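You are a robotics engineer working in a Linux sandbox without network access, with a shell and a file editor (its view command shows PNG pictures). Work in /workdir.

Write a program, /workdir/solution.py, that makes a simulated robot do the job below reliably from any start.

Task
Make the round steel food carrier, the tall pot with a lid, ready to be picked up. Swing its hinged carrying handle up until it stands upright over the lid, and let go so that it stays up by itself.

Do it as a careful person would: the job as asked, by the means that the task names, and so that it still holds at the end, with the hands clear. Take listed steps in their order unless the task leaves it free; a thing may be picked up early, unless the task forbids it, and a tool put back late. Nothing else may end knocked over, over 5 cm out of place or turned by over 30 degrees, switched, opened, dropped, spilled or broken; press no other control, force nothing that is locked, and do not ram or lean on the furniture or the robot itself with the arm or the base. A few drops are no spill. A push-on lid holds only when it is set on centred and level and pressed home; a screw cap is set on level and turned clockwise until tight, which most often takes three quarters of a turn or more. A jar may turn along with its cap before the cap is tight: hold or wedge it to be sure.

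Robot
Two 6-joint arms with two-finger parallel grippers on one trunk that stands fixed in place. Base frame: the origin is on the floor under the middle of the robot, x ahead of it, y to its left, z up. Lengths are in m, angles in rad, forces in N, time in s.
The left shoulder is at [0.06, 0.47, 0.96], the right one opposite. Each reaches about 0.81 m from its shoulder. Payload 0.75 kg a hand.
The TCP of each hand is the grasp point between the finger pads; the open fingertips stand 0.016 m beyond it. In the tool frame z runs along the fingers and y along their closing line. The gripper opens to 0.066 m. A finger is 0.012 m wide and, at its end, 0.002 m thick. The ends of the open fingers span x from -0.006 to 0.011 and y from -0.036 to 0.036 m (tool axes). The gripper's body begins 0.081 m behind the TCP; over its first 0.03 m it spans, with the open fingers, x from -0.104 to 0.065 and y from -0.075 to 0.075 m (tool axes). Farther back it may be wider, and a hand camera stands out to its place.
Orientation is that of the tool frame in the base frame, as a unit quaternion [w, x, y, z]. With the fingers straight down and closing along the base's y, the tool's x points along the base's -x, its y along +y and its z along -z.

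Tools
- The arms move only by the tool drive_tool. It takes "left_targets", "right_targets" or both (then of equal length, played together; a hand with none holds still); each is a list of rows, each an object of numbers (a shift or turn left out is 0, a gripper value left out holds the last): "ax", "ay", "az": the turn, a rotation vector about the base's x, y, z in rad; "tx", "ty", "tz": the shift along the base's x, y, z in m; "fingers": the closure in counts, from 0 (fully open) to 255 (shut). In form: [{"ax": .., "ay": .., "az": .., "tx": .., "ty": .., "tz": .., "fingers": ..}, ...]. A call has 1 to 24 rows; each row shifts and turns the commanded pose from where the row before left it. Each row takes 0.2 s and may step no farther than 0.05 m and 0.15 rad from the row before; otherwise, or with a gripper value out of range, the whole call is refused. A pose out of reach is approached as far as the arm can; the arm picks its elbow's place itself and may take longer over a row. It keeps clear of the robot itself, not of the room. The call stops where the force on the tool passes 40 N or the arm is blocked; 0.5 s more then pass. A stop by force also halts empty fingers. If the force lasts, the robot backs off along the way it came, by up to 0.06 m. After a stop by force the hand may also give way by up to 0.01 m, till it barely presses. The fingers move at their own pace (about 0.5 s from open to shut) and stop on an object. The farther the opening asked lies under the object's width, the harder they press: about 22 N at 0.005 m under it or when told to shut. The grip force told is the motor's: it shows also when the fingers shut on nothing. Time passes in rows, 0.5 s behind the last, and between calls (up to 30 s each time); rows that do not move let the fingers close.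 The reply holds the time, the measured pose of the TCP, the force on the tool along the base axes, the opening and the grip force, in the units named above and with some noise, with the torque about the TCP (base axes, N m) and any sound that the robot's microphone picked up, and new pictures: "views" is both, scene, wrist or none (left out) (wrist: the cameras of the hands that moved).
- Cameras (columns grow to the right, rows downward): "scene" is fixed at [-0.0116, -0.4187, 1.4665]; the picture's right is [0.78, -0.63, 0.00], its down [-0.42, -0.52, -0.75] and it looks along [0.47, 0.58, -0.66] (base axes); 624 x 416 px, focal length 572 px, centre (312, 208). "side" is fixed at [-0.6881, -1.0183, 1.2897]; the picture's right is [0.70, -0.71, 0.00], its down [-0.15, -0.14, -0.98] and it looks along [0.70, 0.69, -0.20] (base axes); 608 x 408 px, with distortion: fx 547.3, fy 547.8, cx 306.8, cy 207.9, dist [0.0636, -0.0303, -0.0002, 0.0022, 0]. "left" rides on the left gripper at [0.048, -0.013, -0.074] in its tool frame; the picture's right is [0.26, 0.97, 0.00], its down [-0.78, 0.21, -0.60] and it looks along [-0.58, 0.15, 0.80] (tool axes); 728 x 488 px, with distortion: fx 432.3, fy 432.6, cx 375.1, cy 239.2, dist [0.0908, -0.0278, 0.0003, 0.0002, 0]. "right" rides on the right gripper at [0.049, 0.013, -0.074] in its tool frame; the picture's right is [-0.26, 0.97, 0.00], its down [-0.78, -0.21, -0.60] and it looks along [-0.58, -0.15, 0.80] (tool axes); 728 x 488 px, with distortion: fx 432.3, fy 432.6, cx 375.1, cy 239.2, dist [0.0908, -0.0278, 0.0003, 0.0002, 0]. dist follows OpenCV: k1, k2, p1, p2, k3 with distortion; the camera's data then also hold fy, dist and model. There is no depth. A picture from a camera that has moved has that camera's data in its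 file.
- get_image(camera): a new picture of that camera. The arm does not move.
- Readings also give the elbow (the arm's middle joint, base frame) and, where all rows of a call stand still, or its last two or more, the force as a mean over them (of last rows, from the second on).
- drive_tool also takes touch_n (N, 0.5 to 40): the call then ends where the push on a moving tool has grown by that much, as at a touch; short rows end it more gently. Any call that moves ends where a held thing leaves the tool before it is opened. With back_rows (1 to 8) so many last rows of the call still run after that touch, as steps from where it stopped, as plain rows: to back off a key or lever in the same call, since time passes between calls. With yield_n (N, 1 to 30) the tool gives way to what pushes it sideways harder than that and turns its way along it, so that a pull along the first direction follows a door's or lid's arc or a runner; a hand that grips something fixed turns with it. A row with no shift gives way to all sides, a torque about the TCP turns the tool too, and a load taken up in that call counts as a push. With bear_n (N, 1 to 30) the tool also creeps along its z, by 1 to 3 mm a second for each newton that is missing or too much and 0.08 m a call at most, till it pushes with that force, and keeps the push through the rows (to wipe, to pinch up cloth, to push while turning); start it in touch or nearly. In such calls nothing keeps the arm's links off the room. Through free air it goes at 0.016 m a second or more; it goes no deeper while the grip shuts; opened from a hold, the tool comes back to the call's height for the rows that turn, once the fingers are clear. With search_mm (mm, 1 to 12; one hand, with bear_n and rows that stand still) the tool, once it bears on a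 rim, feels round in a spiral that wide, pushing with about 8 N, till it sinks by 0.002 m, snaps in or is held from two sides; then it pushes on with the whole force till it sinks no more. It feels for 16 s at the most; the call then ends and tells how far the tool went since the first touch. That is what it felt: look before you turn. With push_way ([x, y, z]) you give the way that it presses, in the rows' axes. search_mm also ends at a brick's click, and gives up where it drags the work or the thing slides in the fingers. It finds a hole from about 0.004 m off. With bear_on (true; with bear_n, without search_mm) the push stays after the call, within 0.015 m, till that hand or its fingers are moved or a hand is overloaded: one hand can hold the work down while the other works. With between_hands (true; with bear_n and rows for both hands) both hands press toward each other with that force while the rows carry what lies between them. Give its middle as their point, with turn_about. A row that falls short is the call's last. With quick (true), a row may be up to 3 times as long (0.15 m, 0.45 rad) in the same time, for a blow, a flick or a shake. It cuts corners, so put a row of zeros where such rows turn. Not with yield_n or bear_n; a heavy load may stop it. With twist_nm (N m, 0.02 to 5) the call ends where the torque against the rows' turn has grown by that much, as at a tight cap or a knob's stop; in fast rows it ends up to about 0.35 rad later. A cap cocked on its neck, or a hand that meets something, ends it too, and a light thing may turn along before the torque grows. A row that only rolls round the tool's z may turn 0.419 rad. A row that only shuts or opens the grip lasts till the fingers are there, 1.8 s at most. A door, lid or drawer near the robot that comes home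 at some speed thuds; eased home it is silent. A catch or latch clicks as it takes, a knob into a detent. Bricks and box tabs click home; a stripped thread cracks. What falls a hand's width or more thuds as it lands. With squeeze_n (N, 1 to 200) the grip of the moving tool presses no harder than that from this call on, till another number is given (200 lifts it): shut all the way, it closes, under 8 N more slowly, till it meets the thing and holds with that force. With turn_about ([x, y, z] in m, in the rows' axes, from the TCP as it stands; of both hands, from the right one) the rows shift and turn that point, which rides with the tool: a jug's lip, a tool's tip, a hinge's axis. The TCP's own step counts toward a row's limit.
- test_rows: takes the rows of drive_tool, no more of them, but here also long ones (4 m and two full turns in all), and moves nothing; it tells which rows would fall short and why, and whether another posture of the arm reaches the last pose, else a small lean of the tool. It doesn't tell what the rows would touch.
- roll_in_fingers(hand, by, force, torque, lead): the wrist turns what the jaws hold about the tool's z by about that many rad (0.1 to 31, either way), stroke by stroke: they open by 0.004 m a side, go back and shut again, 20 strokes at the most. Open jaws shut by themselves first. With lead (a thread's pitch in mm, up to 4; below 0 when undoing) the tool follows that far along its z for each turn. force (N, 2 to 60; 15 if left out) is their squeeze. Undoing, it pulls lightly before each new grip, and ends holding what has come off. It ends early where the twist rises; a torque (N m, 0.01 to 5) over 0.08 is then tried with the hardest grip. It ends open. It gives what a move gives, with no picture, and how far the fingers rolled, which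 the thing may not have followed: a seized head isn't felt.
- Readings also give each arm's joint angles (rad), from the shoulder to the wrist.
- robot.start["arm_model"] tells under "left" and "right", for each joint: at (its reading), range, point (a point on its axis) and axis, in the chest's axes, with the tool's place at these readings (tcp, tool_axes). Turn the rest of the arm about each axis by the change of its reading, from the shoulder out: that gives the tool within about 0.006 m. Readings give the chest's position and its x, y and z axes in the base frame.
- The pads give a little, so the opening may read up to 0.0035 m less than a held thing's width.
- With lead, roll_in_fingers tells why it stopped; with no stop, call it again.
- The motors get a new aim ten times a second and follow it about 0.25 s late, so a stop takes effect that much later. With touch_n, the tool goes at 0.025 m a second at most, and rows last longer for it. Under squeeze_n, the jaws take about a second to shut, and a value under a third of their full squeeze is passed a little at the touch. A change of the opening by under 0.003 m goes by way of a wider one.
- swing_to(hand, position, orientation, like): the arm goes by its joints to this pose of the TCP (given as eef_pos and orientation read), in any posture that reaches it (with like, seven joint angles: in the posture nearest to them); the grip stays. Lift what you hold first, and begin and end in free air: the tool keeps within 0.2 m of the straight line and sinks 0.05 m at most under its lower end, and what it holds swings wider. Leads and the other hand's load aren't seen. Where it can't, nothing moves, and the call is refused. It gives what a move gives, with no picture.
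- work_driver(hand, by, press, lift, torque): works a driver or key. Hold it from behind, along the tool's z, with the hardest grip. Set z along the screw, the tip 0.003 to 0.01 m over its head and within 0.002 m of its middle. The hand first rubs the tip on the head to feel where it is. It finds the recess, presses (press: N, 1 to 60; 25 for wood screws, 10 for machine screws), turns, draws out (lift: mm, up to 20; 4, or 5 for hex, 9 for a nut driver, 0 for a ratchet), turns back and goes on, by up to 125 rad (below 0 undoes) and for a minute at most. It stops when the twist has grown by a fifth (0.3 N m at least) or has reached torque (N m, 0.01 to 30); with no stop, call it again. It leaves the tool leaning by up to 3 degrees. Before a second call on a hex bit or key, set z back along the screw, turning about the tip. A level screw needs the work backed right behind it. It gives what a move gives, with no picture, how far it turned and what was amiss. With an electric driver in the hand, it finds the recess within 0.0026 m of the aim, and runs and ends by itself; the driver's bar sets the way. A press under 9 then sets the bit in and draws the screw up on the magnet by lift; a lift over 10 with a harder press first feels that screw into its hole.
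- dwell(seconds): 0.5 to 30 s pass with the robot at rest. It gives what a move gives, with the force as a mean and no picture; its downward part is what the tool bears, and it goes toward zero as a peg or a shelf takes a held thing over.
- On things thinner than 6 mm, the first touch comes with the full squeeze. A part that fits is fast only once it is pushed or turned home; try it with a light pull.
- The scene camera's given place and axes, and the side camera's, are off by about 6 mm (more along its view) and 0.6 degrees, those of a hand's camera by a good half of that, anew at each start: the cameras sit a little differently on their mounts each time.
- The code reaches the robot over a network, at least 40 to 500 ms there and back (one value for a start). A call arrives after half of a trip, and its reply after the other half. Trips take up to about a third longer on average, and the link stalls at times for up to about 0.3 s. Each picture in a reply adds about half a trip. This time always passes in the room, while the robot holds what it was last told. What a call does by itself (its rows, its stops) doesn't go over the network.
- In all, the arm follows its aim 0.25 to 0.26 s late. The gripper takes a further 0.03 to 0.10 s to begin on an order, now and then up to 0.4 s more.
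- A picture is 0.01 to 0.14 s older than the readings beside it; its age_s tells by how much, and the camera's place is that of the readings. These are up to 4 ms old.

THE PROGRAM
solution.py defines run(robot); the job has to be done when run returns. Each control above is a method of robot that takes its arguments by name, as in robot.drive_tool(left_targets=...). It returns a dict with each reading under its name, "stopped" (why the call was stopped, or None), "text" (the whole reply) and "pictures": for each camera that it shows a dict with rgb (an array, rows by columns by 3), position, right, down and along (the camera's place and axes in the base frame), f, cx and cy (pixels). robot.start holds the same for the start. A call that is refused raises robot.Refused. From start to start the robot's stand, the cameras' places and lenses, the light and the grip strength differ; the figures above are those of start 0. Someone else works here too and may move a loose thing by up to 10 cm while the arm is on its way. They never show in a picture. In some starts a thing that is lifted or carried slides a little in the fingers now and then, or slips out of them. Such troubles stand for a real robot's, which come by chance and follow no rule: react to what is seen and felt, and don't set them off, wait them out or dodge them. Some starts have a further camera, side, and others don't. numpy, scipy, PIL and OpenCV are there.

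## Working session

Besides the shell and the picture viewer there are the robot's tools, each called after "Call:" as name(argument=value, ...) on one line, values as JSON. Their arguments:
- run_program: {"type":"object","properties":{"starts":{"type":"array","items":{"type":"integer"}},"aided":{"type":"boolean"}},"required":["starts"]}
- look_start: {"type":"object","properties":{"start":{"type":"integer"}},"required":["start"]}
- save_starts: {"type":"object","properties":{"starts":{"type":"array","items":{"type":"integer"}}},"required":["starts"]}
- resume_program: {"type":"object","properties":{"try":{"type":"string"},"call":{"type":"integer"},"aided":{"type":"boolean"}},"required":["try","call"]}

Start 0 reads:
time_s: 0.0
left_eef_pos: [0.3432, 0.088, 1.0391]
left_orientation: [-0.003, 0.001, 1.0, 0.004]
left_force: [1.0, -0.3, 1.3]
left_torque: [0.03, 0.04, 0.0]
left_finger_gap: 0.0662
left_grasp_force: 0.2
left_joint angles: [0.932, 0.431, 0.0, 1.035, 0.002, 1.688, 0.93]
left_elbow: [0.1679, 0.3297, 1.2082]
right_eef_pos: [0.299, -0.1897, 1.1206]
right_orientation: [-0.002, -0.001, 1.0, -0.003]
right_force: [0.6, 0.3, -0.9]
right_torque: [0.06, -0.04, 0.02]
right_finger_gap: 0.0661
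right_grasp_force: 0.0
right_joint angles: [0.864, 0.059, 0.0, 1.297, 0.002, 1.796, 0.86]
right_elbow: [0.1091, -0.4088, 1.2553]
chest position: [0.0001, -0.0, 0.9601]
chest axes: [[1.0, 0.0, 0.0], [0.0, 1.0, 0.0], [0.0, 0.0, 1.0]]
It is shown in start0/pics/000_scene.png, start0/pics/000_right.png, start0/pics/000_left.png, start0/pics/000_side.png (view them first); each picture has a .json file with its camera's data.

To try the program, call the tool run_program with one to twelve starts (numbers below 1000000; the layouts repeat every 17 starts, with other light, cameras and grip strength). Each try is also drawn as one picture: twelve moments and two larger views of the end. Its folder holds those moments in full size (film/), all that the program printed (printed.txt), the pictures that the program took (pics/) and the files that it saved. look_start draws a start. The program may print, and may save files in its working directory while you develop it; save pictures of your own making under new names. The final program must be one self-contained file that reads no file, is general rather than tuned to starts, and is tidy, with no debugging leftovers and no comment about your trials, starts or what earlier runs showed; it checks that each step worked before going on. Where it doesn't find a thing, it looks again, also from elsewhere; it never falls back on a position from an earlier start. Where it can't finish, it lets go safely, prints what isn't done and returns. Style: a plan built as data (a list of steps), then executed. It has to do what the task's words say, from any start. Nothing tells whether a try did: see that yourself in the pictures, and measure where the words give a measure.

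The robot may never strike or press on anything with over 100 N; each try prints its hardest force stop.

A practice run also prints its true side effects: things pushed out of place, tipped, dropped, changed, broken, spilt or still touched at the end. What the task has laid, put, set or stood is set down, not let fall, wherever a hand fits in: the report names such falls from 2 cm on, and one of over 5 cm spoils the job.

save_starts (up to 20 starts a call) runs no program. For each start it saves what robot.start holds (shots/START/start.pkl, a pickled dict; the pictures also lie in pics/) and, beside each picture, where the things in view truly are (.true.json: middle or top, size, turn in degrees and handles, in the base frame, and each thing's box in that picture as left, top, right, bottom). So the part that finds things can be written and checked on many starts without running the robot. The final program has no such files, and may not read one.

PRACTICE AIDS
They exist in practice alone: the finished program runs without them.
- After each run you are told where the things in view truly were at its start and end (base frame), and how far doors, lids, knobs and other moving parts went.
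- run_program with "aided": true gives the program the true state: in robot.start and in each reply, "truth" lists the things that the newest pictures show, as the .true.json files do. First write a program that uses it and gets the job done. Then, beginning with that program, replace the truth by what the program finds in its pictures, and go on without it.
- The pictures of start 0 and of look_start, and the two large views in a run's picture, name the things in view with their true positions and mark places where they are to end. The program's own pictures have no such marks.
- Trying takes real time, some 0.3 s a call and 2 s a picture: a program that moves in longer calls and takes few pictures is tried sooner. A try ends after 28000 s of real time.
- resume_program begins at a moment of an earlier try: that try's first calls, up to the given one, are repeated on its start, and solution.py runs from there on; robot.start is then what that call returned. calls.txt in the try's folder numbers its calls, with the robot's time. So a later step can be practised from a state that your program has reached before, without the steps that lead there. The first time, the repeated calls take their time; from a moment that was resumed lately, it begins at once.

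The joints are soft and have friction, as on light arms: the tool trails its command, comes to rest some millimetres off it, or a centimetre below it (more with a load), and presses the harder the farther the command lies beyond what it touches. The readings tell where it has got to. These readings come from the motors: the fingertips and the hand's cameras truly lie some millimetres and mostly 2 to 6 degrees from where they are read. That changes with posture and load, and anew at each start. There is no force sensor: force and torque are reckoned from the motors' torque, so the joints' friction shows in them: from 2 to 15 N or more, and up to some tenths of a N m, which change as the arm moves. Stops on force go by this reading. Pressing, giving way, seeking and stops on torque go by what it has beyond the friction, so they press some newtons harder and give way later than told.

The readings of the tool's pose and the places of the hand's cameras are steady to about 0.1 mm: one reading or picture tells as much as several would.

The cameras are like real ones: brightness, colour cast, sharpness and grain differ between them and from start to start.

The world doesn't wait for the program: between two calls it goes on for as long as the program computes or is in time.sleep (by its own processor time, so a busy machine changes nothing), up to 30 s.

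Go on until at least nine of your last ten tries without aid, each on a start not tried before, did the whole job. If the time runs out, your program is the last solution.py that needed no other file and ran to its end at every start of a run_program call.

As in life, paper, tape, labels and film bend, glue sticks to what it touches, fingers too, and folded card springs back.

```bash
cd /workdir; ls -laR . | head -50; cat start0/pics/*.json; nproc; python3 -c "import cv2, scipy, numpy; print(cv2.__version__, scipy.__version__, numpy.__version__)"
```

```text
.:
total 16
drwxr-xr-x  4 agent agent 4096 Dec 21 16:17 .
drwxr-xr-x 22 root  root  4096 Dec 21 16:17 ..
drwxr-xr-x  2 agent agent 4096 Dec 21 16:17 pics
drwxr-xr-x  3 agent agent 4096 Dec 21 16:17 start0

./pics:
total 8
drwxr-xr-x 2 agent agent 4096 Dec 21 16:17 .
drwxr-xr-x 4 agent agent 4096 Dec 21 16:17 ..

./start0:
total 12
drwxr-xr-x 3 agent agent 4096 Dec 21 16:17 .
drwxr-xr-x 4 agent agent 4096 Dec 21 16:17 ..
drwxr-xr-x 2 agent agent 4096 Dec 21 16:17 pics

./start0/pics:
total 1644
drwxr-xr-x 2 agent agent   4096 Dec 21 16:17 .
drwxr-xr-x 3 agent agent   4096 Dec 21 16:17 ..
-rw-r--r-- 1 agent agent    276 Jan  1  1970 000_left.json
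-rw-r--r-- 1 agent agent 498117 Jan  1  1970 000_left.png
-rw-r--r-- 1 agent agent    278 Jan  1  1970 000_right.json
-rw-r--r-- 1 agent agent 489924 Jan  1  1970 000_right.png
-rw-r--r-- 1 agent agent    198 Jan  1  1970 000_scene.json
-rw-r--r-- 1 agent agent 357607 Jan  1  1970 000_scene.png
-rw-r--r-- 1 agent agent    277 Jan  1  1970 000_side.json
-rw-r--r-- 1 agent agent 303914 Jan  1  1970 000_side.png
{"position": [0.2952, 0.0742, 1.1135], "right": [-0.2554, 0.9668, 0.0113], "down": [0.7804, 0.1992, 0.5927], "along": [0.5707, 0.1603, -0.8053], "f": 432.3, "cx": 375.1, "cy": 239.2, "fy": 432.6, "dist": [0.0908, -0.0278, 0.0003, 0.0002, 0], "model": "radial", "age_s": 0.014}{"position": [0.2508, -0.1759, 1.1949], "right": [0.2534, 0.9673, -0.0058], "down": [0.7796, -0.2006, 0.5933], "along": [0.5727, -0.1548, -0.805], "f": 432.3, "cx": 375.1, "cy": 239.2, "fy": 432.6, "dist": [0.0908, -0.0278, 0.0003, 0.0002, 0], "model": "radial", "age_s": 0.029}{"position": [-0.0116, -0.4187, 1.4665], "right": [0.7766, -0.63, 0.0], "down": [-0.4182, -0.5156, -0.7479], "along": [0.4711, 0.5808, -0.6638], "f": 571.5, "cx": 312.0, "cy": 208.0, "age_s": 0.069}{"position": [-0.6881, -1.0183, 1.2897], "right": [0.702, -0.7121, 0.0], "down": [-0.1457, -0.1436, -0.9789], "along": [0.6971, 0.6872, -0.2045], "f": 547.3, "cx": 306.8, "cy": 207.9, "fy": 547.8, "dist": [0.0636, -0.0303, -0.0002, 0.0022, 0], "model": "radial", "age_s": 0.12}2
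4.12.0 1.16.1 2.3.5
```

View /workdir/start0/pics/000_scene.png

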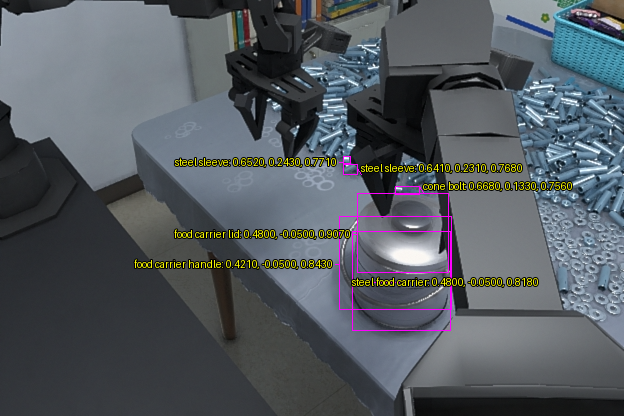

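View /workdir/start0/pics/000_right.png

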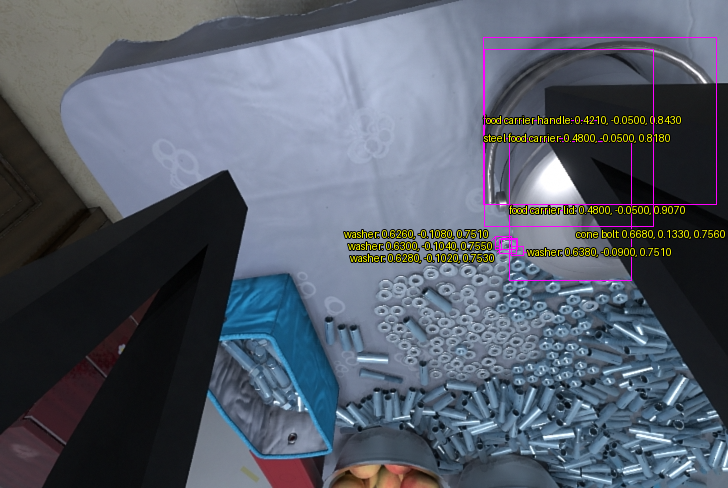

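View /workdir/start0/pics/000_left.png

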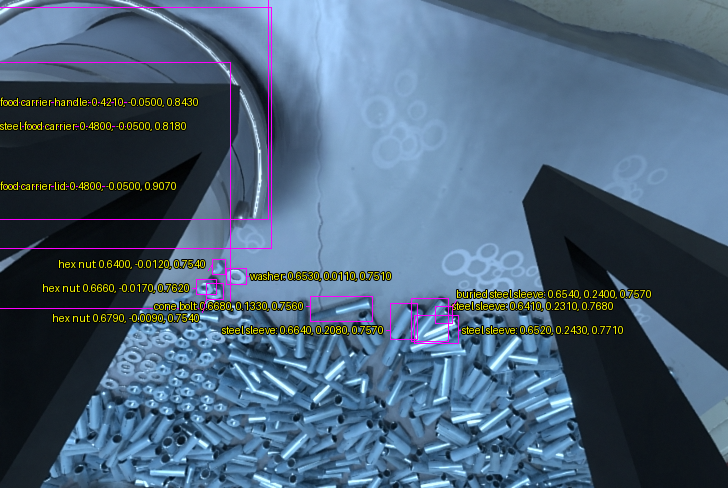

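View /workdir/start0/pics/000_side.png

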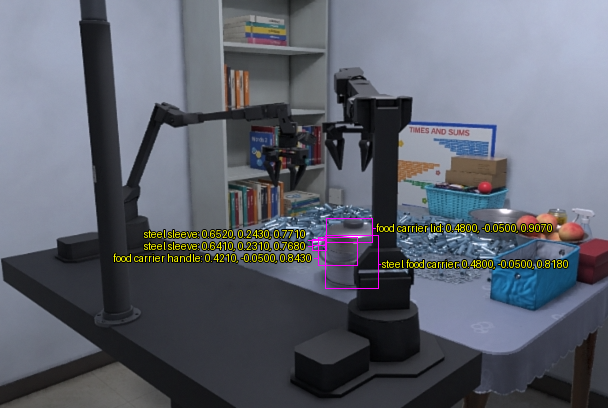

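Call:
save_starts(starts=[0,1,2,3,4,5,6,7,8,9,10,11,12,13,14,15,16])

```text
shots/0: start.pkl, pics/000_scene.true.json, pics/000_right.true.json, pics/000_left.true.json, pics/000_side.true.json
shots/1: start.pkl, pics/000_scene.true.json, pics/000_right.true.json, pics/000_left.true.json, pics/000_side.true.json
shots/2: start.pkl, pics/000_scene.true.json, pics/000_right.true.json, pics/000_left.true.json, pics/000_side.true.json
shots/3: start.pkl, pics/000_scene.true.json, pics/000_right.true.json, pics/000_left.true.json, pics/000_side.true.json
shots/4: start.pkl, pics/000_scene.true.json, pics/000_right.true.json, pics/000_left.true.json, pics/000_side.true.json
shots/5: start.pkl, pics/000_scene.true.json, pics/000_right.true.json, pics/000_left.true.json, pics/000_side.true.json
shots/6: start.pkl, pics/000_scene.true.json, pics/000_right.true.json, pics/000_left.true.json, pics/000_side.true.json
shots/7: start.pkl, pics/000_scene.true.json, pics/000_right.true.json, pics/000_left.true.json, pics/000_side.true.json
shots/8: start.pkl, pics/000_scene.true.json, pics/000_right.true.json, pics/000_left.true.json, pics/000_side.true.json
shots/9: start.pkl, pics/000_scene.true.json, pics/000_right.true.json, pics/000_left.true.json, pics/000_side.true.json
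shots/10: start.pkl, pics/000_scene.true.json, pics/000_right.true.json, pics/000_left.true.json, pics/000_side.true.json
shots/11: start.pkl, pics/000_scene.true.json, pics/000_right.true.json, pics/000_left.true.json, pics/000_side.true.json
shots/12: start.pkl, pics/000_scene.true.json, pics/000_right.true.json, pics/000_left.true.json, pics/000_side.true.json
shots/13: start.pkl, pics/000_scene.true.json, pics/000_right.true.json, pics/000_left.true.json, pics/000_side.true.json
shots/14: start.pkl, pics/000_scene.true.json, pics/000_right.true.json, pics/000_left.true.json, pics/000_side.true.json
shots/15: start.pkl, pics/000_scene.true.json, pics/000_right.true.json, pics/000_left.true.json, pics/000_side.true.json
shots/16: start.pkl, pics/000_scene.true.json, pics/000_right.true.json, pics/000_left.true.json, pics/000_side.true.json
```

```bash
cd /workdir; cat shots/0/pics/000_scene.true.json; echo; python3 -c "
import pickle,json
s=pickle.load(open('shots/0/start.pkl','rb'))
for k,v in s.items():
    if k=='pictures':
        for c,p in v.items(): print(c,{a:(b if a!='rgb' else b.shape) for a,b in p.items()})
    else: print(k,v)
import glob
for i in range(17):
    d={}
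    for f in glob.glob(f'shots/{i}/pics/*.true.json'):
        j=json.load(open(f))
        for t in (j if isinstance(j,list) else j.get('things',[])):
            if 'carrier' in t['name']: d[t['name']]={k:v for k,v in t.items() if k not in('name','box')}
    print(i)
    for k in sorted(d): print('   ',k,d[k])
"
```

```text
{"time_s": 0.0, "things": [{"name": "food carrier handle", "centre": [0.421, -0.05, 0.843], "moves": "turns", "axis": [0.0, -1.0, 0.0], "pivot": [0.48, -0.05, 0.869], "now": 114.0, "shut_open": [114.0, 0.0], "box": [339, 216, 451, 309]}, {"name": "food carrier lid", "centre": [0.48, -0.05, 0.907], "size": [0.152, 0.152, 0.042], "yaw": -90.0, "tilt": 0, "foot_top_z": [0.886, 0.928], "box": [357, 193, 448, 272]}, {"name": "steel food carrier", "centre": [0.48, -0.05, 0.818], "size": [0.166, 0.152, 0.136], "yaw": -90.0, "tilt": 0, "foot_top_z": [0.75, 0.886], "box": [352, 231, 450, 330]}, {"name": "hex nut", "centre": [0.64, -0.012, 0.754], "size": [0.017, 0.019, 0.008], "yaw": -53.0, "tilt": 0, "foot_top_z": [0.75, 0.758]}, {"name": "steel sleeve", "centre": [0.641, 0.231, 0.768], "size": [0.014, 0.014, 0.05], "yaw": 128.0, "tilt": 61, "foot_top_z": [0.749, 0.788], "box": [343, 164, 357, 174]}, {"name": "washer", "centre": [0.653, 0.011, 0.751], "size": [0.021, 0.021, 0.002], "yaw": -42.0, "tilt": 0, "foot_top_z": [0.75, 0.752]}, {"name": "cone bolt", "centre": [0.668, 0.133, 0.756], "size": [0.014, 0.013, 0.075], "yaw": 47.0, "tilt": 92, "foot_top_z": [0.747, 0.765], "box": [395, 186, 419, 194]}, {"name": "hex nut", "centre": [0.666, -0.017, 0.762], "size": [0.017, 0.019, 0.008], "yaw": -59.0, "tilt": 0, "foot_top_z": [0.758, 0.766]}, {"name": "steel sleeve", "centre": [0.652, 0.243, 0.771], "size": [0.014, 0.014, 0.05], "yaw": 48.0, "tilt": 88, "foot_top_z":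 [0.761, 0.781], "box": [343, 156, 350, 163]}, {"name": "steel sleeve", "centre": [0.664, 0.208, 0.757], "size": [0.014, 0.014, 0.05], "yaw": -96.0, "tilt": 90, "foot_top_z": [0.748, 0.766]}, {"name": "washer", "centre": [0.628, -0.102, 0.753], "size": [0.021, 0.021, 0.002], "yaw": -49.0, "tilt": 0, "foot_top_z": [0.752, 0.754]}, {"name": "washer", "centre": [0.63, -0.104, 0.755], "size": [0.021, 0.021, 0.002], "yaw": -87.0, "tilt": 0, "foot_top_z": [0.754, 0.756]}, {"name": "buried steel sleeve", "centre": [0.654, 0.24, 0.757], "size": [0.014, 0.014, 0.05], "yaw": 64.0, "tilt": 90, "foot_top_z": [0.75, 0.764]}, {"name": "washer", "centre": [0.638, -0.09, 0.751], "size": [0.021, 0.021, 0.002], "yaw": -52.0, "tilt": 0, "foot_top_z": [0.75, 0.752]}, {"name": "washer", "centre": [0.626, -0.108, 0.751], "size": [0.021, 0.021, 0.002], "yaw": -47.0, "tilt": 0, "foot_top_z": [0.75, 0.752]}, {"name": "hex nut", "centre": [0.679, -0.009, 0.754], "size": [0.017, 0.019, 0.008], "yaw": -75.0, "tilt": 0, "foot_top_z": [0.75, 0.758]}]}
stopped None
text time_s: 0.0
left_eef_pos: [0.3432, 0.088, 1.0391]
left_orientation: [-0.003, 0.001, 1.0, 0.004]
left_force: [1.0, -0.3, 1.3]
left_torque: [0.03, 0.04, 0.0]
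left_finger_gap: 0.0662
left_grasp_force: 0.2
left_joint angles: [0.932, 0.431, 0.0, 1.035, 0.002, 1.688, 0.93]
left_elbow: [0.1679, 0.3297, 1.2082]
right_eef_pos: [0.299, -0.1897, 1.1206]
right_orientation: [-0.002, -0.001, 1.0, -0.003]
right_force: [0.6, 0.3, -0.9]
right_torque: [0.06, -0.04, 0.02]
right_finger_gap: 0.0661
right_grasp_force: 0.0
right_joint angles: [0.864, 0.059, 0.0, 1.297, 0.002, 1.796, 0.86]
right_elbow: [0.1091, -0.4088, 1.2553]
chest position: [0.0001, -0.0, 0.9601]
chest axes: [[1.0, 0.0, 0.0], [0.0, 1.0, 0.0], [0.0, 0.0, 1.0]]
time_s 0.0
left_eef_pos [0.3432, 0.088, 1.0391]
left_orientation [-0.003, 0.001, 1.0, 0.004]
left_force [1.0, -0.3, 1.3]
left_torque [0.03, 0.04, 0.0]
left_finger_gap 0.0662
left_grasp_force 0.2
left_joint angles [0.932, 0.431, 0.0, 1.035, 0.002, 1.688, 0.93]
left_elbow [0.1679, 0.3297, 1.2082]
right_eef_pos [0.299, -0.1897, 1.1206]
right_orientation [-0.002, -0.001, 1.0, -0.003]
right_force [0.6, 0.3, -0.9]
right_torque [0.06, -0.04, 0.02]
right_finger_gap 0.0661
right_grasp_force 0.0
right_joint angles [0.864, 0.059, 0.0, 1.297, 0.002, 1.796, 0.86]
right_elbow [0.1091, -0.4088, 1.2553]
chest position [0.0001, -0.0, 0.9601]
chest axes [[1.0, 0.0, 0.0], [0.0, 1.0, 0.0], [0.0, 0.0, 1.0]]
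scene {'position': array([-0.0116, -0.4187,  1.4665]), 'right': array([ 0.7766, -0.63  ,  0.    ]), 'down': array([-0.4182, -0.5156, -0.7479]), 'along': array([ 0.4711,  0.5808, -0.6638]), 'f': 571.5, 'cx': 312.0, 'cy': 208.0, 'age_s': 0.069, 'rgb': (416, 624, 3)}
right {'position': array([ 0.2508, -0.1759,  1.1949]), 'right': array([ 0.2534,  0.9673, -0.0058]), 'down': array([ 0.7796, -0.2006,  0.5933]), 'along': array([ 0.5727, -0.1548, -0.805 ]), 'f': 432.3, 'cx': 375.1, 'cy': 239.2, 'fy': 432.6, 'dist': array([ 0.0908, -0.0278,  0.0003,  0.0002,  0.    ]), 'model': 'radial', 'age_s': 0.029, 'rgb': (488, 728, 3)}
left {'position': array([0.2952, 0.0742, 1.1135]), 'right': array([-0.2554,  0.9668,  0.0113]), 'down': array([0.7804, 0.1992, 0.5927]), 'along': array([ 0.5707,  0.1603, -0.8053]), 'f': 432.3, 'cx': 375.1, 'cy': 239.2, 'fy': 432.6, 'dist': array([ 0.0908, -0.0278,  0.0003,  0.0002,  0.    ]), 'model': 'radial', 'age_s': 0.014, 'rgb': (488, 728, 3)}
side {'position': array([-0.6881, -1.0183,  1.2897]), 'right': array([ 0.702 , -0.7121,  0.    ]), 'down': array([-0.1457, -0.1436, -0.9789]), 'along': array([ 0.6971,  0.6872, -0.2045]), 'f': 547.3, 'cx': 306.8, 'cy': 207.9, 'fy': 547.8, 'dist': array([ 0.0636, -0.0303, -0.0002,  0.0022,  0.    ]), 'model': 'radial', 'age_s': 0.12, 'rgb': (408, 608, 3)}
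arm_model {'left': {'at': [0.93201, 0.43162, 0.0, 1.03463, 0.00157, 1.68773, 0.93044], 'range': [[-3.05433, 3.05433], [-1.81514, 1.22173], [0.0, 0.0], [0.03491, 3.10669], [-3.05433, 3.05433], [-1.8326, 2.19911], [-3.05433, 3.05433]], 'point': [[0.06, 0.47, -0.048], [0.06, 0.47, 0.0], [0.06, 0.47, 0.0], [0.1671, 0.3258, 0.2476], [0.2857, 0.1661, 0.2684], [0.3449, 0.0863, 0.2789], [0.344, 0.0872, 0.1741]], 'axis': [[0.0, 0.0, -1.0], [0.8029, 0.5962, 0.0], [0.0, 0.0, 0.0], [0.8029, 0.5962, 0.0], [-0.5929, 0.7985, -0.1044], [0.803, 0.596, -0.0015], [0.0086, -0.009, 0.9999]], 'slides': [False, False, False, False, False, False, False], 'tcp': [0.3433, 0.0881, 0.0791], 'tool_axes': [[-1.0, 0.0011, 0.0078], [0.0011, 1.0, 0.009], [-0.0078, 0.009, -0.9999]]}, 'right': {'at': [0.86394, 0.05864, 0.0, 1.29591, 0.0014, 1.79525, 0.86132], 'range': [[-3.05433, 3.05433], [-1.81514, 1.22173], [0.0, 0.0], [0.03491, 3.10669], [-3.05433, 3.05433], [-1.8326, 2.19911], [-3.05433, 3.05433]], 'point': [[0.06, -0.47, -0.0481], [0.06, -0.47, 0.0], [0.06, -0.47, 0.0], [0.11, -0.4114, 0.296], [0.2369, -0.2629, 0.3389], [0.3003, -0.1886, 0.3604], [0.2997, -0.1892, 0.2556]], 'axis': [[0.0, 0.0, 1.0], [-0.7604, 0.6495, 0.0], [0.0, 0.0, 0.0], [-0.7604, 0.6495, 0.0], [0.6344, 0.7427, 0.2145], [-0.7606, 0.6492, 0.0014], [-0.0065, -0.0054, -1.0]], 'slides': [False, False, False, False, False, False, False], 'tcp': [0.2991, -0.1897, 0.1606], 'tool_axes': [[-1.0, -0.0021, 0.0057], [-0.0022, 1.0, -0.0054], [-0.0057, -0.0054, -1.0]]}}
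0
    food carrier handle {'centre': [0.421, -0.05, 0.843], 'moves': 'turns', 'axis': [0.0, -1.0, 0.0], 'pivot': [0.48, -0.05, 0.869], 'now': 114.0, 'shut_open': [114.0, 0.0]}
    food carrier lid {'centre': [0.48, -0.05, 0.907], 'size': [0.152, 0.152, 0.042], 'yaw': -90.0, 'tilt': 0, 'foot_top_z': [0.886, 0.928]}
    steel food carrier {'centre': [0.48, -0.05, 0.818], 'size': [0.166, 0.152, 0.136], 'yaw': -90.0, 'tilt': 0, 'foot_top_z': [0.75, 0.886]}
1
    food carrier handle {'centre': [0.471, 0.05, 0.843], 'moves': 'turns', 'axis': [0.0, -1.0, 0.0], 'pivot': [0.53, 0.05, 0.869], 'now': 114.0, 'shut_open': [114.0, 0.0]}
    food carrier lid {'centre': [0.53, 0.05, 0.907], 'size': [0.152, 0.152, 0.042], 'yaw': -90.0, 'tilt': 0, 'foot_top_z': [0.886, 0.928]}
    steel food carrier {'centre': [0.53, 0.05, 0.818], 'size': [0.166, 0.152, 0.136], 'yaw': -90.0, 'tilt': 0, 'foot_top_z': [0.75, 0.886]}
2
    food carrier handle {'centre': [0.471, 0.0, 0.843], 'moves': 'turns', 'axis': [0.0, -1.0, 0.0], 'pivot': [0.53, 0.0, 0.869], 'now': 114.0, 'shut_open': [114.0, 0.0]}
    food carrier lid {'centre': [0.53, 0.0, 0.907], 'size': [0.152, 0.152, 0.042], 'yaw': -90.0, 'tilt': 0, 'foot_top_z': [0.886, 0.928]}
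    steel food carrier {'centre': [0.53, 0.0, 0.818], 'size': [0.166, 0.152, 0.136], 'yaw': -90.0, 'tilt': 0, 'foot_top_z': [0.75, 0.886]}
3
    food carrier handle {'centre': [0.421, -0.05, 0.843], 'moves': 'turns', 'axis': [0.0, -1.0, 0.0], 'pivot': [0.48, -0.05, 0.869], 'now': 114.0, 'shut_open': [114.0, 0.0]}
    food carrier lid {'centre': [0.48, -0.05, 0.907], 'size': [0.152, 0.152, 0.042], 'yaw': -90.0, 'tilt': 0, 'foot_top_z': [0.886, 0.928]}
    steel food carrier {'centre': [0.48, -0.05, 0.818], 'size': [0.166, 0.152, 0.136], 'yaw': -90.0, 'tilt': 0, 'foot_top_z': [0.75, 0.886]}
4
    food carrier handle {'centre': [0.471, 0.05, 0.843], 'moves': 'turns', 'axis': [0.0, -1.0, 0.0], 'pivot': [0.53, 0.05, 0.869], 'now': 114.0, 'shut_open': [114.0, 0.0]}
    food carrier lid {'centre': [0.53, 0.05, 0.907], 'size': [0.152, 0.152, 0.042], 'yaw': -90.0, 'tilt': 0, 'foot_top_z': [0.886, 0.928]}
    steel food carrier {'centre': [0.53, 0.05, 0.818], 'size': [0.166, 0.152, 0.136], 'yaw': -90.0, 'tilt': 0, 'foot_top_z': [0.75, 0.886]}
5
    food carrier handle {'centre': [0.471, 0.0, 0.843], 'moves': 'turns', 'axis': [0.0, -1.0, 0.0], 'pivot': [0.53, 0.0, 0.869], 'now': 114.0, 'shut_open': [114.0, 0.0]}
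    food carrier lid {'centre': [0.53, 0.0, 0.907], 'size': [0.152, 0.152, 0.042], 'yaw': -90.0, 'tilt': 0, 'foot_top_z': [0.886, 0.928]}
    steel food carrier {'centre': [0.53, 0.0, 0.818], 'size': [0.166, 0.152, 0.136], 'yaw': -90.0, 'tilt': 0, 'foot_top_z': [0.75, 0.886]}
6
    food carrier handle {'centre': [0.421, -0.05, 0.843], 'moves': 'turns', 'axis': [0.0, -1.0, 0.0], 'pivot': [0.48, -0.05, 0.869], 'now': 114.0, 'shut_open': [114.0, 0.0]}
    food carrier lid {'centre': [0.48, -0.05, 0.907], 'size': [0.152, 0.152, 0.042], 'yaw': -90.0, 'tilt': 0, 'foot_top_z': [0.886, 0.928]}
    steel food carrier {'centre': [0.48, -0.05, 0.818], 'size': [0.166, 0.152, 0.136], 'yaw': -90.0, 'tilt': 0, 'foot_top_z': [0.75, 0.886]}
7
    food carrier handle {'centre': [0.471, 0.05, 0.843], 'moves': 'turns', 'axis': [0.0, -1.0, 0.0], 'pivot': [0.53, 0.05, 0.869], 'now': 114.0, 'shut_open': [114.0, 0.0]}
    food carrier lid {'centre': [0.53, 0.05, 0.907], 'size': [0.152, 0.152, 0.042], 'yaw': -90.0, 'tilt': 0, 'foot_top_z': [0.886, 0.928]}
    steel food carrier {'centre': [0.53, 0.05, 0.818], 'size': [0.166, 0.152, 0.136], 'yaw': -90.0, 'tilt': 0, 'foot_top_z': [0.75, 0.886]}
8
    food carrier handle {'centre': [0.471, 0.0, 0.843], 'moves': 'turns', 'axis': [0.0, -1.0, 0.0], 'pivot': [0.53, 0.0, 0.869], 'now': 114.0, 'shut_open': [114.0, 0.0]}
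    food carrier lid {'centre': [0.53, 0.0, 0.907], 'size': [0.152, 0.152, 0.042], 'yaw': -90.0, 'tilt': 0, 'foot_top_z': [0.886, 0.928]}
    steel food carrier {'centre': [0.53, 0.0, 0.818], 'size': [0.166, 0.152, 0.136], 'yaw': -90.0, 'tilt': 0, 'foot_top_z': [0.75, 0.886]}
9
    food carrier handle {'centre': [0.421, -0.05, 0.843], 'moves': 'turns', 'axis': [0.0, -1.0, 0.0], 'pivot': [0.48, -0.05, 0.869], 'now': 114.0, 'shut_open': [114.0, 0.0]}
    food carrier lid {'centre': [0.48, -0.05, 0.907], 'size': [0.152, 0.152, 0.042], 'yaw': -90.0, 'tilt': 0, 'foot_top_z': [0.886, 0.928]}
    steel food carrier {'centre': [0.48, -0.05, 0.818], 'size': [0.166, 0.152, 0.136], 'yaw': -90.0, 'tilt': 0, 'foot_top_z': [0.75, 0.886]}
10
    food carrier handle {'centre': [0.471, 0.05, 0.843], 'moves': 'turns', 'axis': [0.0, -1.0, 0.0], 'pivot': [0.53, 0.05, 0.869], 'now': 114.0, 'shut_open': [114.0, 0.0]}
    food carrier lid {'centre': [0.53, 0.05, 0.907], 'size': [0.152, 0.152, 0.042], 'yaw': -90.0, 'tilt': 0, 'foot_top_z': [0.886, 0.928]}
    steel food carrier {'centre': [0.53, 0.05, 0.818], 'size': [0.166, 0.152, 0.136], 'yaw': -90.0, 'tilt': 0, 'foot_top_z': [0.75, 0.886]}
11
    food carrier handle {'centre': [0.471, 0.0, 0.843], 'moves': 'turns', 'axis': [0.0, -1.0, 0.0], 'pivot': [0.53, 0.0, 0.869], 'now': 114.0, 'shut_open': [114.0, 0.0]}
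    food carrier lid {'centre': [0.53, 0.0, 0.907], 'size': [0.152, 0.152, 0.042], 'yaw': -90.0, 'tilt': 0, 'foot_top_z': [0.886, 0.928]}
    steel food carrier {'centre': [0.53, 0.0, 0.818], 'size': [0.166, 0.152, 0.136], 'yaw': -90.0, 'tilt': 0, 'foot_top_z': [0.75, 0.886]}
12
    food carrier handle {'centre': [0.471, 0.0, 0.843], 'moves': 'turns', 'axis': [0.0, -1.0, 0.0], 'pivot': [0.53, 0.0, 0.869], 'now': 114.0, 'shut_open': [114.0, 0.0]}
    food carrier lid {'centre': [0.53, 0.0, 0.907], 'size': [0.152, 0.152, 0.042], 'yaw': -90.0, 'tilt': 0, 'foot_top_z': [0.886, 0.928]}
    steel food carrier {'centre': [0.53, 0.0, 0.818], 'size': [0.166, 0.152, 0.136], 'yaw': -90.0, 'tilt': 0, 'foot_top_z': [0.75, 0.886]}
13
    food carrier handle {'centre': [0.471, 0.0, 0.843], 'moves': 'turns', 'axis': [0.0, -1.0, 0.0], 'pivot': [0.53, 0.0, 0.869], 'now': 114.0, 'shut_open': [114.0, 0.0]}
    food carrier lid {'centre': [0.53, 0.0, 0.907], 'size': [0.152, 0.152, 0.042], 'yaw': -90.0, 'tilt': 0, 'foot_top_z': [0.886, 0.928]}
    steel food carrier {'centre': [0.53, 0.0, 0.818], 'size': [0.166, 0.152, 0.136], 'yaw': -90.0, 'tilt': 0, 'foot_top_z': [0.75, 0.886]}
14
    food carrier handle {'centre': [0.471, 0.0, 0.843], 'moves': 'turns', 'axis': [0.0, -1.0, 0.0], 'pivot': [0.53, 0.0, 0.869], 'now': 114.0, 'shut_open': [114.0, 0.0]}
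    food carrier lid {'centre': [0.53, 0.0, 0.907], 'size': [0.152, 0.152, 0.042], 'yaw': -90.0, 'tilt': 0, 'foot_top_z': [0.886, 0.928]}
    steel food carrier {'centre': [0.53, 0.0, 0.818], 'size': [0.166, 0.152, 0.136], 'yaw': -90.0, 'tilt': 0, 'foot_top_z': [0.75, 0.886]}
15
    food carrier handle {'centre': [0.471, 0.0, 0.843], 'moves': 'turns', 'axis': [0.0, -1.0, 0.0], 'pivot': [0.53, 0.0, 0.869], 'now': 114.0, 'shut_open': [114.0, 0.0]}
    food carrier lid {'centre': [0.53, 0.0, 0.907], 'size': [0.152, 0.152, 0.042], 'yaw': -90.0, 'tilt': 0, 'foot_top_z': [0.886, 0.928]}
    steel food carrier {'centre': [0.53, 0.0, 0.818], 'size': [0.166, 0.152, 0.136], 'yaw': -90.0, 'tilt': 0, 'foot_top_z': [0.75, 0.886]}
16
    food carrier handle {'centre': [0.471, 0.0, 0.843], 'moves': 'turns', 'axis': [0.0, -1.0, 0.0], 'pivot': [0.53, 0.0, 0.869], 'now': 114.0, 'shut_open': [114.0, 0.0]}
    food carrier lid {'centre': [0.53, 0.0, 0.907], 'size': [0.152, 0.152, 0.042], 'yaw': -90.0, 'tilt': 0, 'foot_top_z': [0.886, 0.928]}
    steel food carrier {'centre': [0.53, 0.0, 0.818], 'size': [0.166, 0.152, 0.136], 'yaw': -90.0, 'tilt': 0, 'foot_top_z': [0.75, 0.886]}
```

```bash
cd /workdir; mkdir -p view; python3 -c "
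import pickle,cv2,numpy as np
for cam in ['scene','side','left','right']:
    ims=[]
    for i in range(17):
        s=pickle.load(open(f'shots/{i}/start.pkl','rb'))
        if cam=='scene': print(i,list(s['pictures']),s['left_eef_pos'],s['right_eef_pos'],s['chest position'],s['pictures']['scene']['position'],s['pictures']['scene']['along'],s['pictures']['scene']['f'], s['pictures']['scene']['rgb'].shape, s['pictures']['left']['rgb'].shape,s['pictures']['left']['f'])
        if cam in s['pictures']:
            im=cv2.resize(s['pictures'][cam]['rgb'][:,:,::-1],(450,300))
        else: im=np.zeros((300,450,3),np.uint8)
        im=im.copy();cv2.putText(im,str(i),(5,25),0,0.8,(0,255,255),2)
        ims.append(im)
    while len(ims)%4: ims.append(np.zeros((300,450,3),np.uint8))
    cv2.imwrite(f'view/m_{cam}.jpg',np.vstack([np.hstack(ims[j:j+4]) for j in range(0,len(ims),4)]))
"
```

```text
0 ['scene', 'right', 'left', 'side'] [0.3432, 0.088, 1.0391] [0.299, -0.1897, 1.1206] [0.0001, -0.0, 0.9601] [-0.0116 -0.4187  1.4665] [ 0.4711  0.5808 -0.6638] 571.5 (416, 624, 3) (488, 728, 3) 432.3
1 ['scene', 'right', 'left', 'side'] [0.3076, 0.1769, 1.1001] [0.3272, -0.1347, 1.0393] [-0.0001, -0.0002, 0.96] [-0.2158  0.9254  1.9413] [ 0.4169 -0.6502 -0.6352] 571.5 (416, 624, 3) (488, 728, 3) 432.3
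2 ['scene', 'right', 'left', 'side'] [0.3185, 0.1547, 1.0392] [0.3272, -0.1356, 1.04] [0.0, -0.0, 0.96] [0.1598 0.6293 1.1446] [ 0.2833 -0.9427 -0.1764] 571.5 (416, 624, 3) (488, 728, 3) 432.3
3 ['scene', 'right', 'left', 'side'] [0.3461, 0.0778, 1.0389] [0.3827, -0.2237, 1.0405] [0.0, 0.0, 0.96] [-0.0739 -0.5049  1.3434] [ 0.5595  0.7113 -0.4254] 571.5 (416, 624, 3) (488, 728, 3) 432.3
4 ['scene', 'right', 'left', 'side'] [0.2941, 0.1988, 1.1452] [0.341, -0.094, 1.0388] [-0.0001, 0.0001, 0.96] [0.003  0.5966 1.1361] [ 0.6161 -0.7711 -0.1606] 571.5 (416, 624, 3) (488, 728, 3) 432.3
5 ['scene', 'right', 'left', 'side'] [0.3118, 0.1691, 1.0604] [0.2759, -0.0887, 1.0664] [-0.0003, 0.0001, 0.96] [-0.2466 -1.0207  1.7363] [ 0.4389  0.749  -0.4962] 571.5 (416, 624, 3) (488, 728, 3) 432.3
6 ['scene', 'right', 'left', 'side'] [0.2693, 0.1088, 1.0837] [0.351, -0.2276, 1.0686] [0.0001, 0.0002, 0.96] [ 0.0096 -0.3968  1.5003] [ 0.5123  0.5616 -0.6497] 571.5 (416, 624, 3) (488, 728, 3) 432.3
7 ['scene', 'right', 'left', 'side'] [0.3072, 0.1769, 1.0698] [0.2812, -0.0712, 1.0759] [0.0001, -0.0001, 0.96] [0.1428 0.6411 1.2287] [ 0.3132 -0.9039 -0.2914] 571.5 (416, 624, 3) (488, 728, 3) 432.3
8 ['scene', 'right', 'left', 'side'] [0.3345, 0.1158, 1.039] [0.3187, -0.1542, 1.0397] [0.0001, 0.0002, 0.96] [-0.3715  1.0766  1.537 ] [ 0.5207 -0.7771 -0.3535] 571.5 (416, 624, 3) (488, 728, 3) 432.3
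9 ['scene', 'right', 'left', 'side'] [0.2774, 0.0862, 1.1046] [0.3165, -0.1588, 1.0758] [0.0, -0.0, 0.9602] [-0.1016 -0.4936  1.2633] [ 0.5971  0.7059 -0.381 ] 571.5 (416, 624, 3) (488, 728, 3) 432.3
10 ['scene', 'right', 'left', 'side'] [0.3211, 0.1494, 1.0401] [0.3316, -0.1249, 1.0395] [-0.0, 0.0, 0.96] [-0.3113  0.5966  1.5118] [ 0.6732 -0.5837 -0.454 ] 571.5 (416, 624, 3) (488, 728, 3) 432.3
11 ['scene', 'right', 'left', 'side'] [0.3671, 0.2014, 1.0394] [0.3107, -0.1701, 1.1021] [0.0001, -0.0001, 0.9597] [-0.0085  0.3552  1.4521] [ 0.601  -0.5507 -0.5792] 571.5 (416, 624, 3) (488, 728, 3) 432.3
12 ['scene', 'right', 'left', 'side'] [0.3115, 0.169, 1.089] [0.3261, -0.1377, 1.0399] [0.0, 0.0, 0.9601] [0.1224 0.5378 1.3539] [ 0.468  -0.7617 -0.4482] 571.5 (416, 624, 3) (488, 728, 3) 432.3
13 ['scene', 'right', 'left', 'side'] [0.3345, 0.1159, 1.0386] [0.2759, -0.0906, 1.0984] [0.0001, 0.0001, 0.9601] [-0.0535 -0.7594  1.5322] [ 0.4115  0.7738 -0.4816] 571.5 (416, 624, 3) (488, 728, 3) 432.3
14 ['scene', 'right', 'left', 'side'] [0.3363, 0.112, 1.0398] [0.2756, -0.0886, 1.1043] [-0.0, 0.0001, 0.96] [-0.2375 -0.9556  1.8649] [ 0.4295  0.6961 -0.5753] 571.5 (416, 624, 3) (488, 728, 3) 432.3
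15 ['scene', 'right', 'left', 'side'] [0.3325, 0.1222, 1.0393] [0.3292, -0.1294, 1.0394] [0.0, -0.0002, 0.9599] [ 0.16   -0.6154  1.1885] [ 0.2856  0.9287 -0.2365] 571.5 (416, 624, 3) (488, 728, 3) 432.3
16 ['scene', 'right', 'left', 'side'] [0.2644, 0.1194, 1.084] [0.3259, -0.1394, 1.0401] [-0.0001, 0.0001, 0.9599] [ 0.1727 -0.5637  1.3328] [ 0.4335  0.7936 -0.4269] 571.5 (416, 624, 3) (488, 728, 3) 432.3
```

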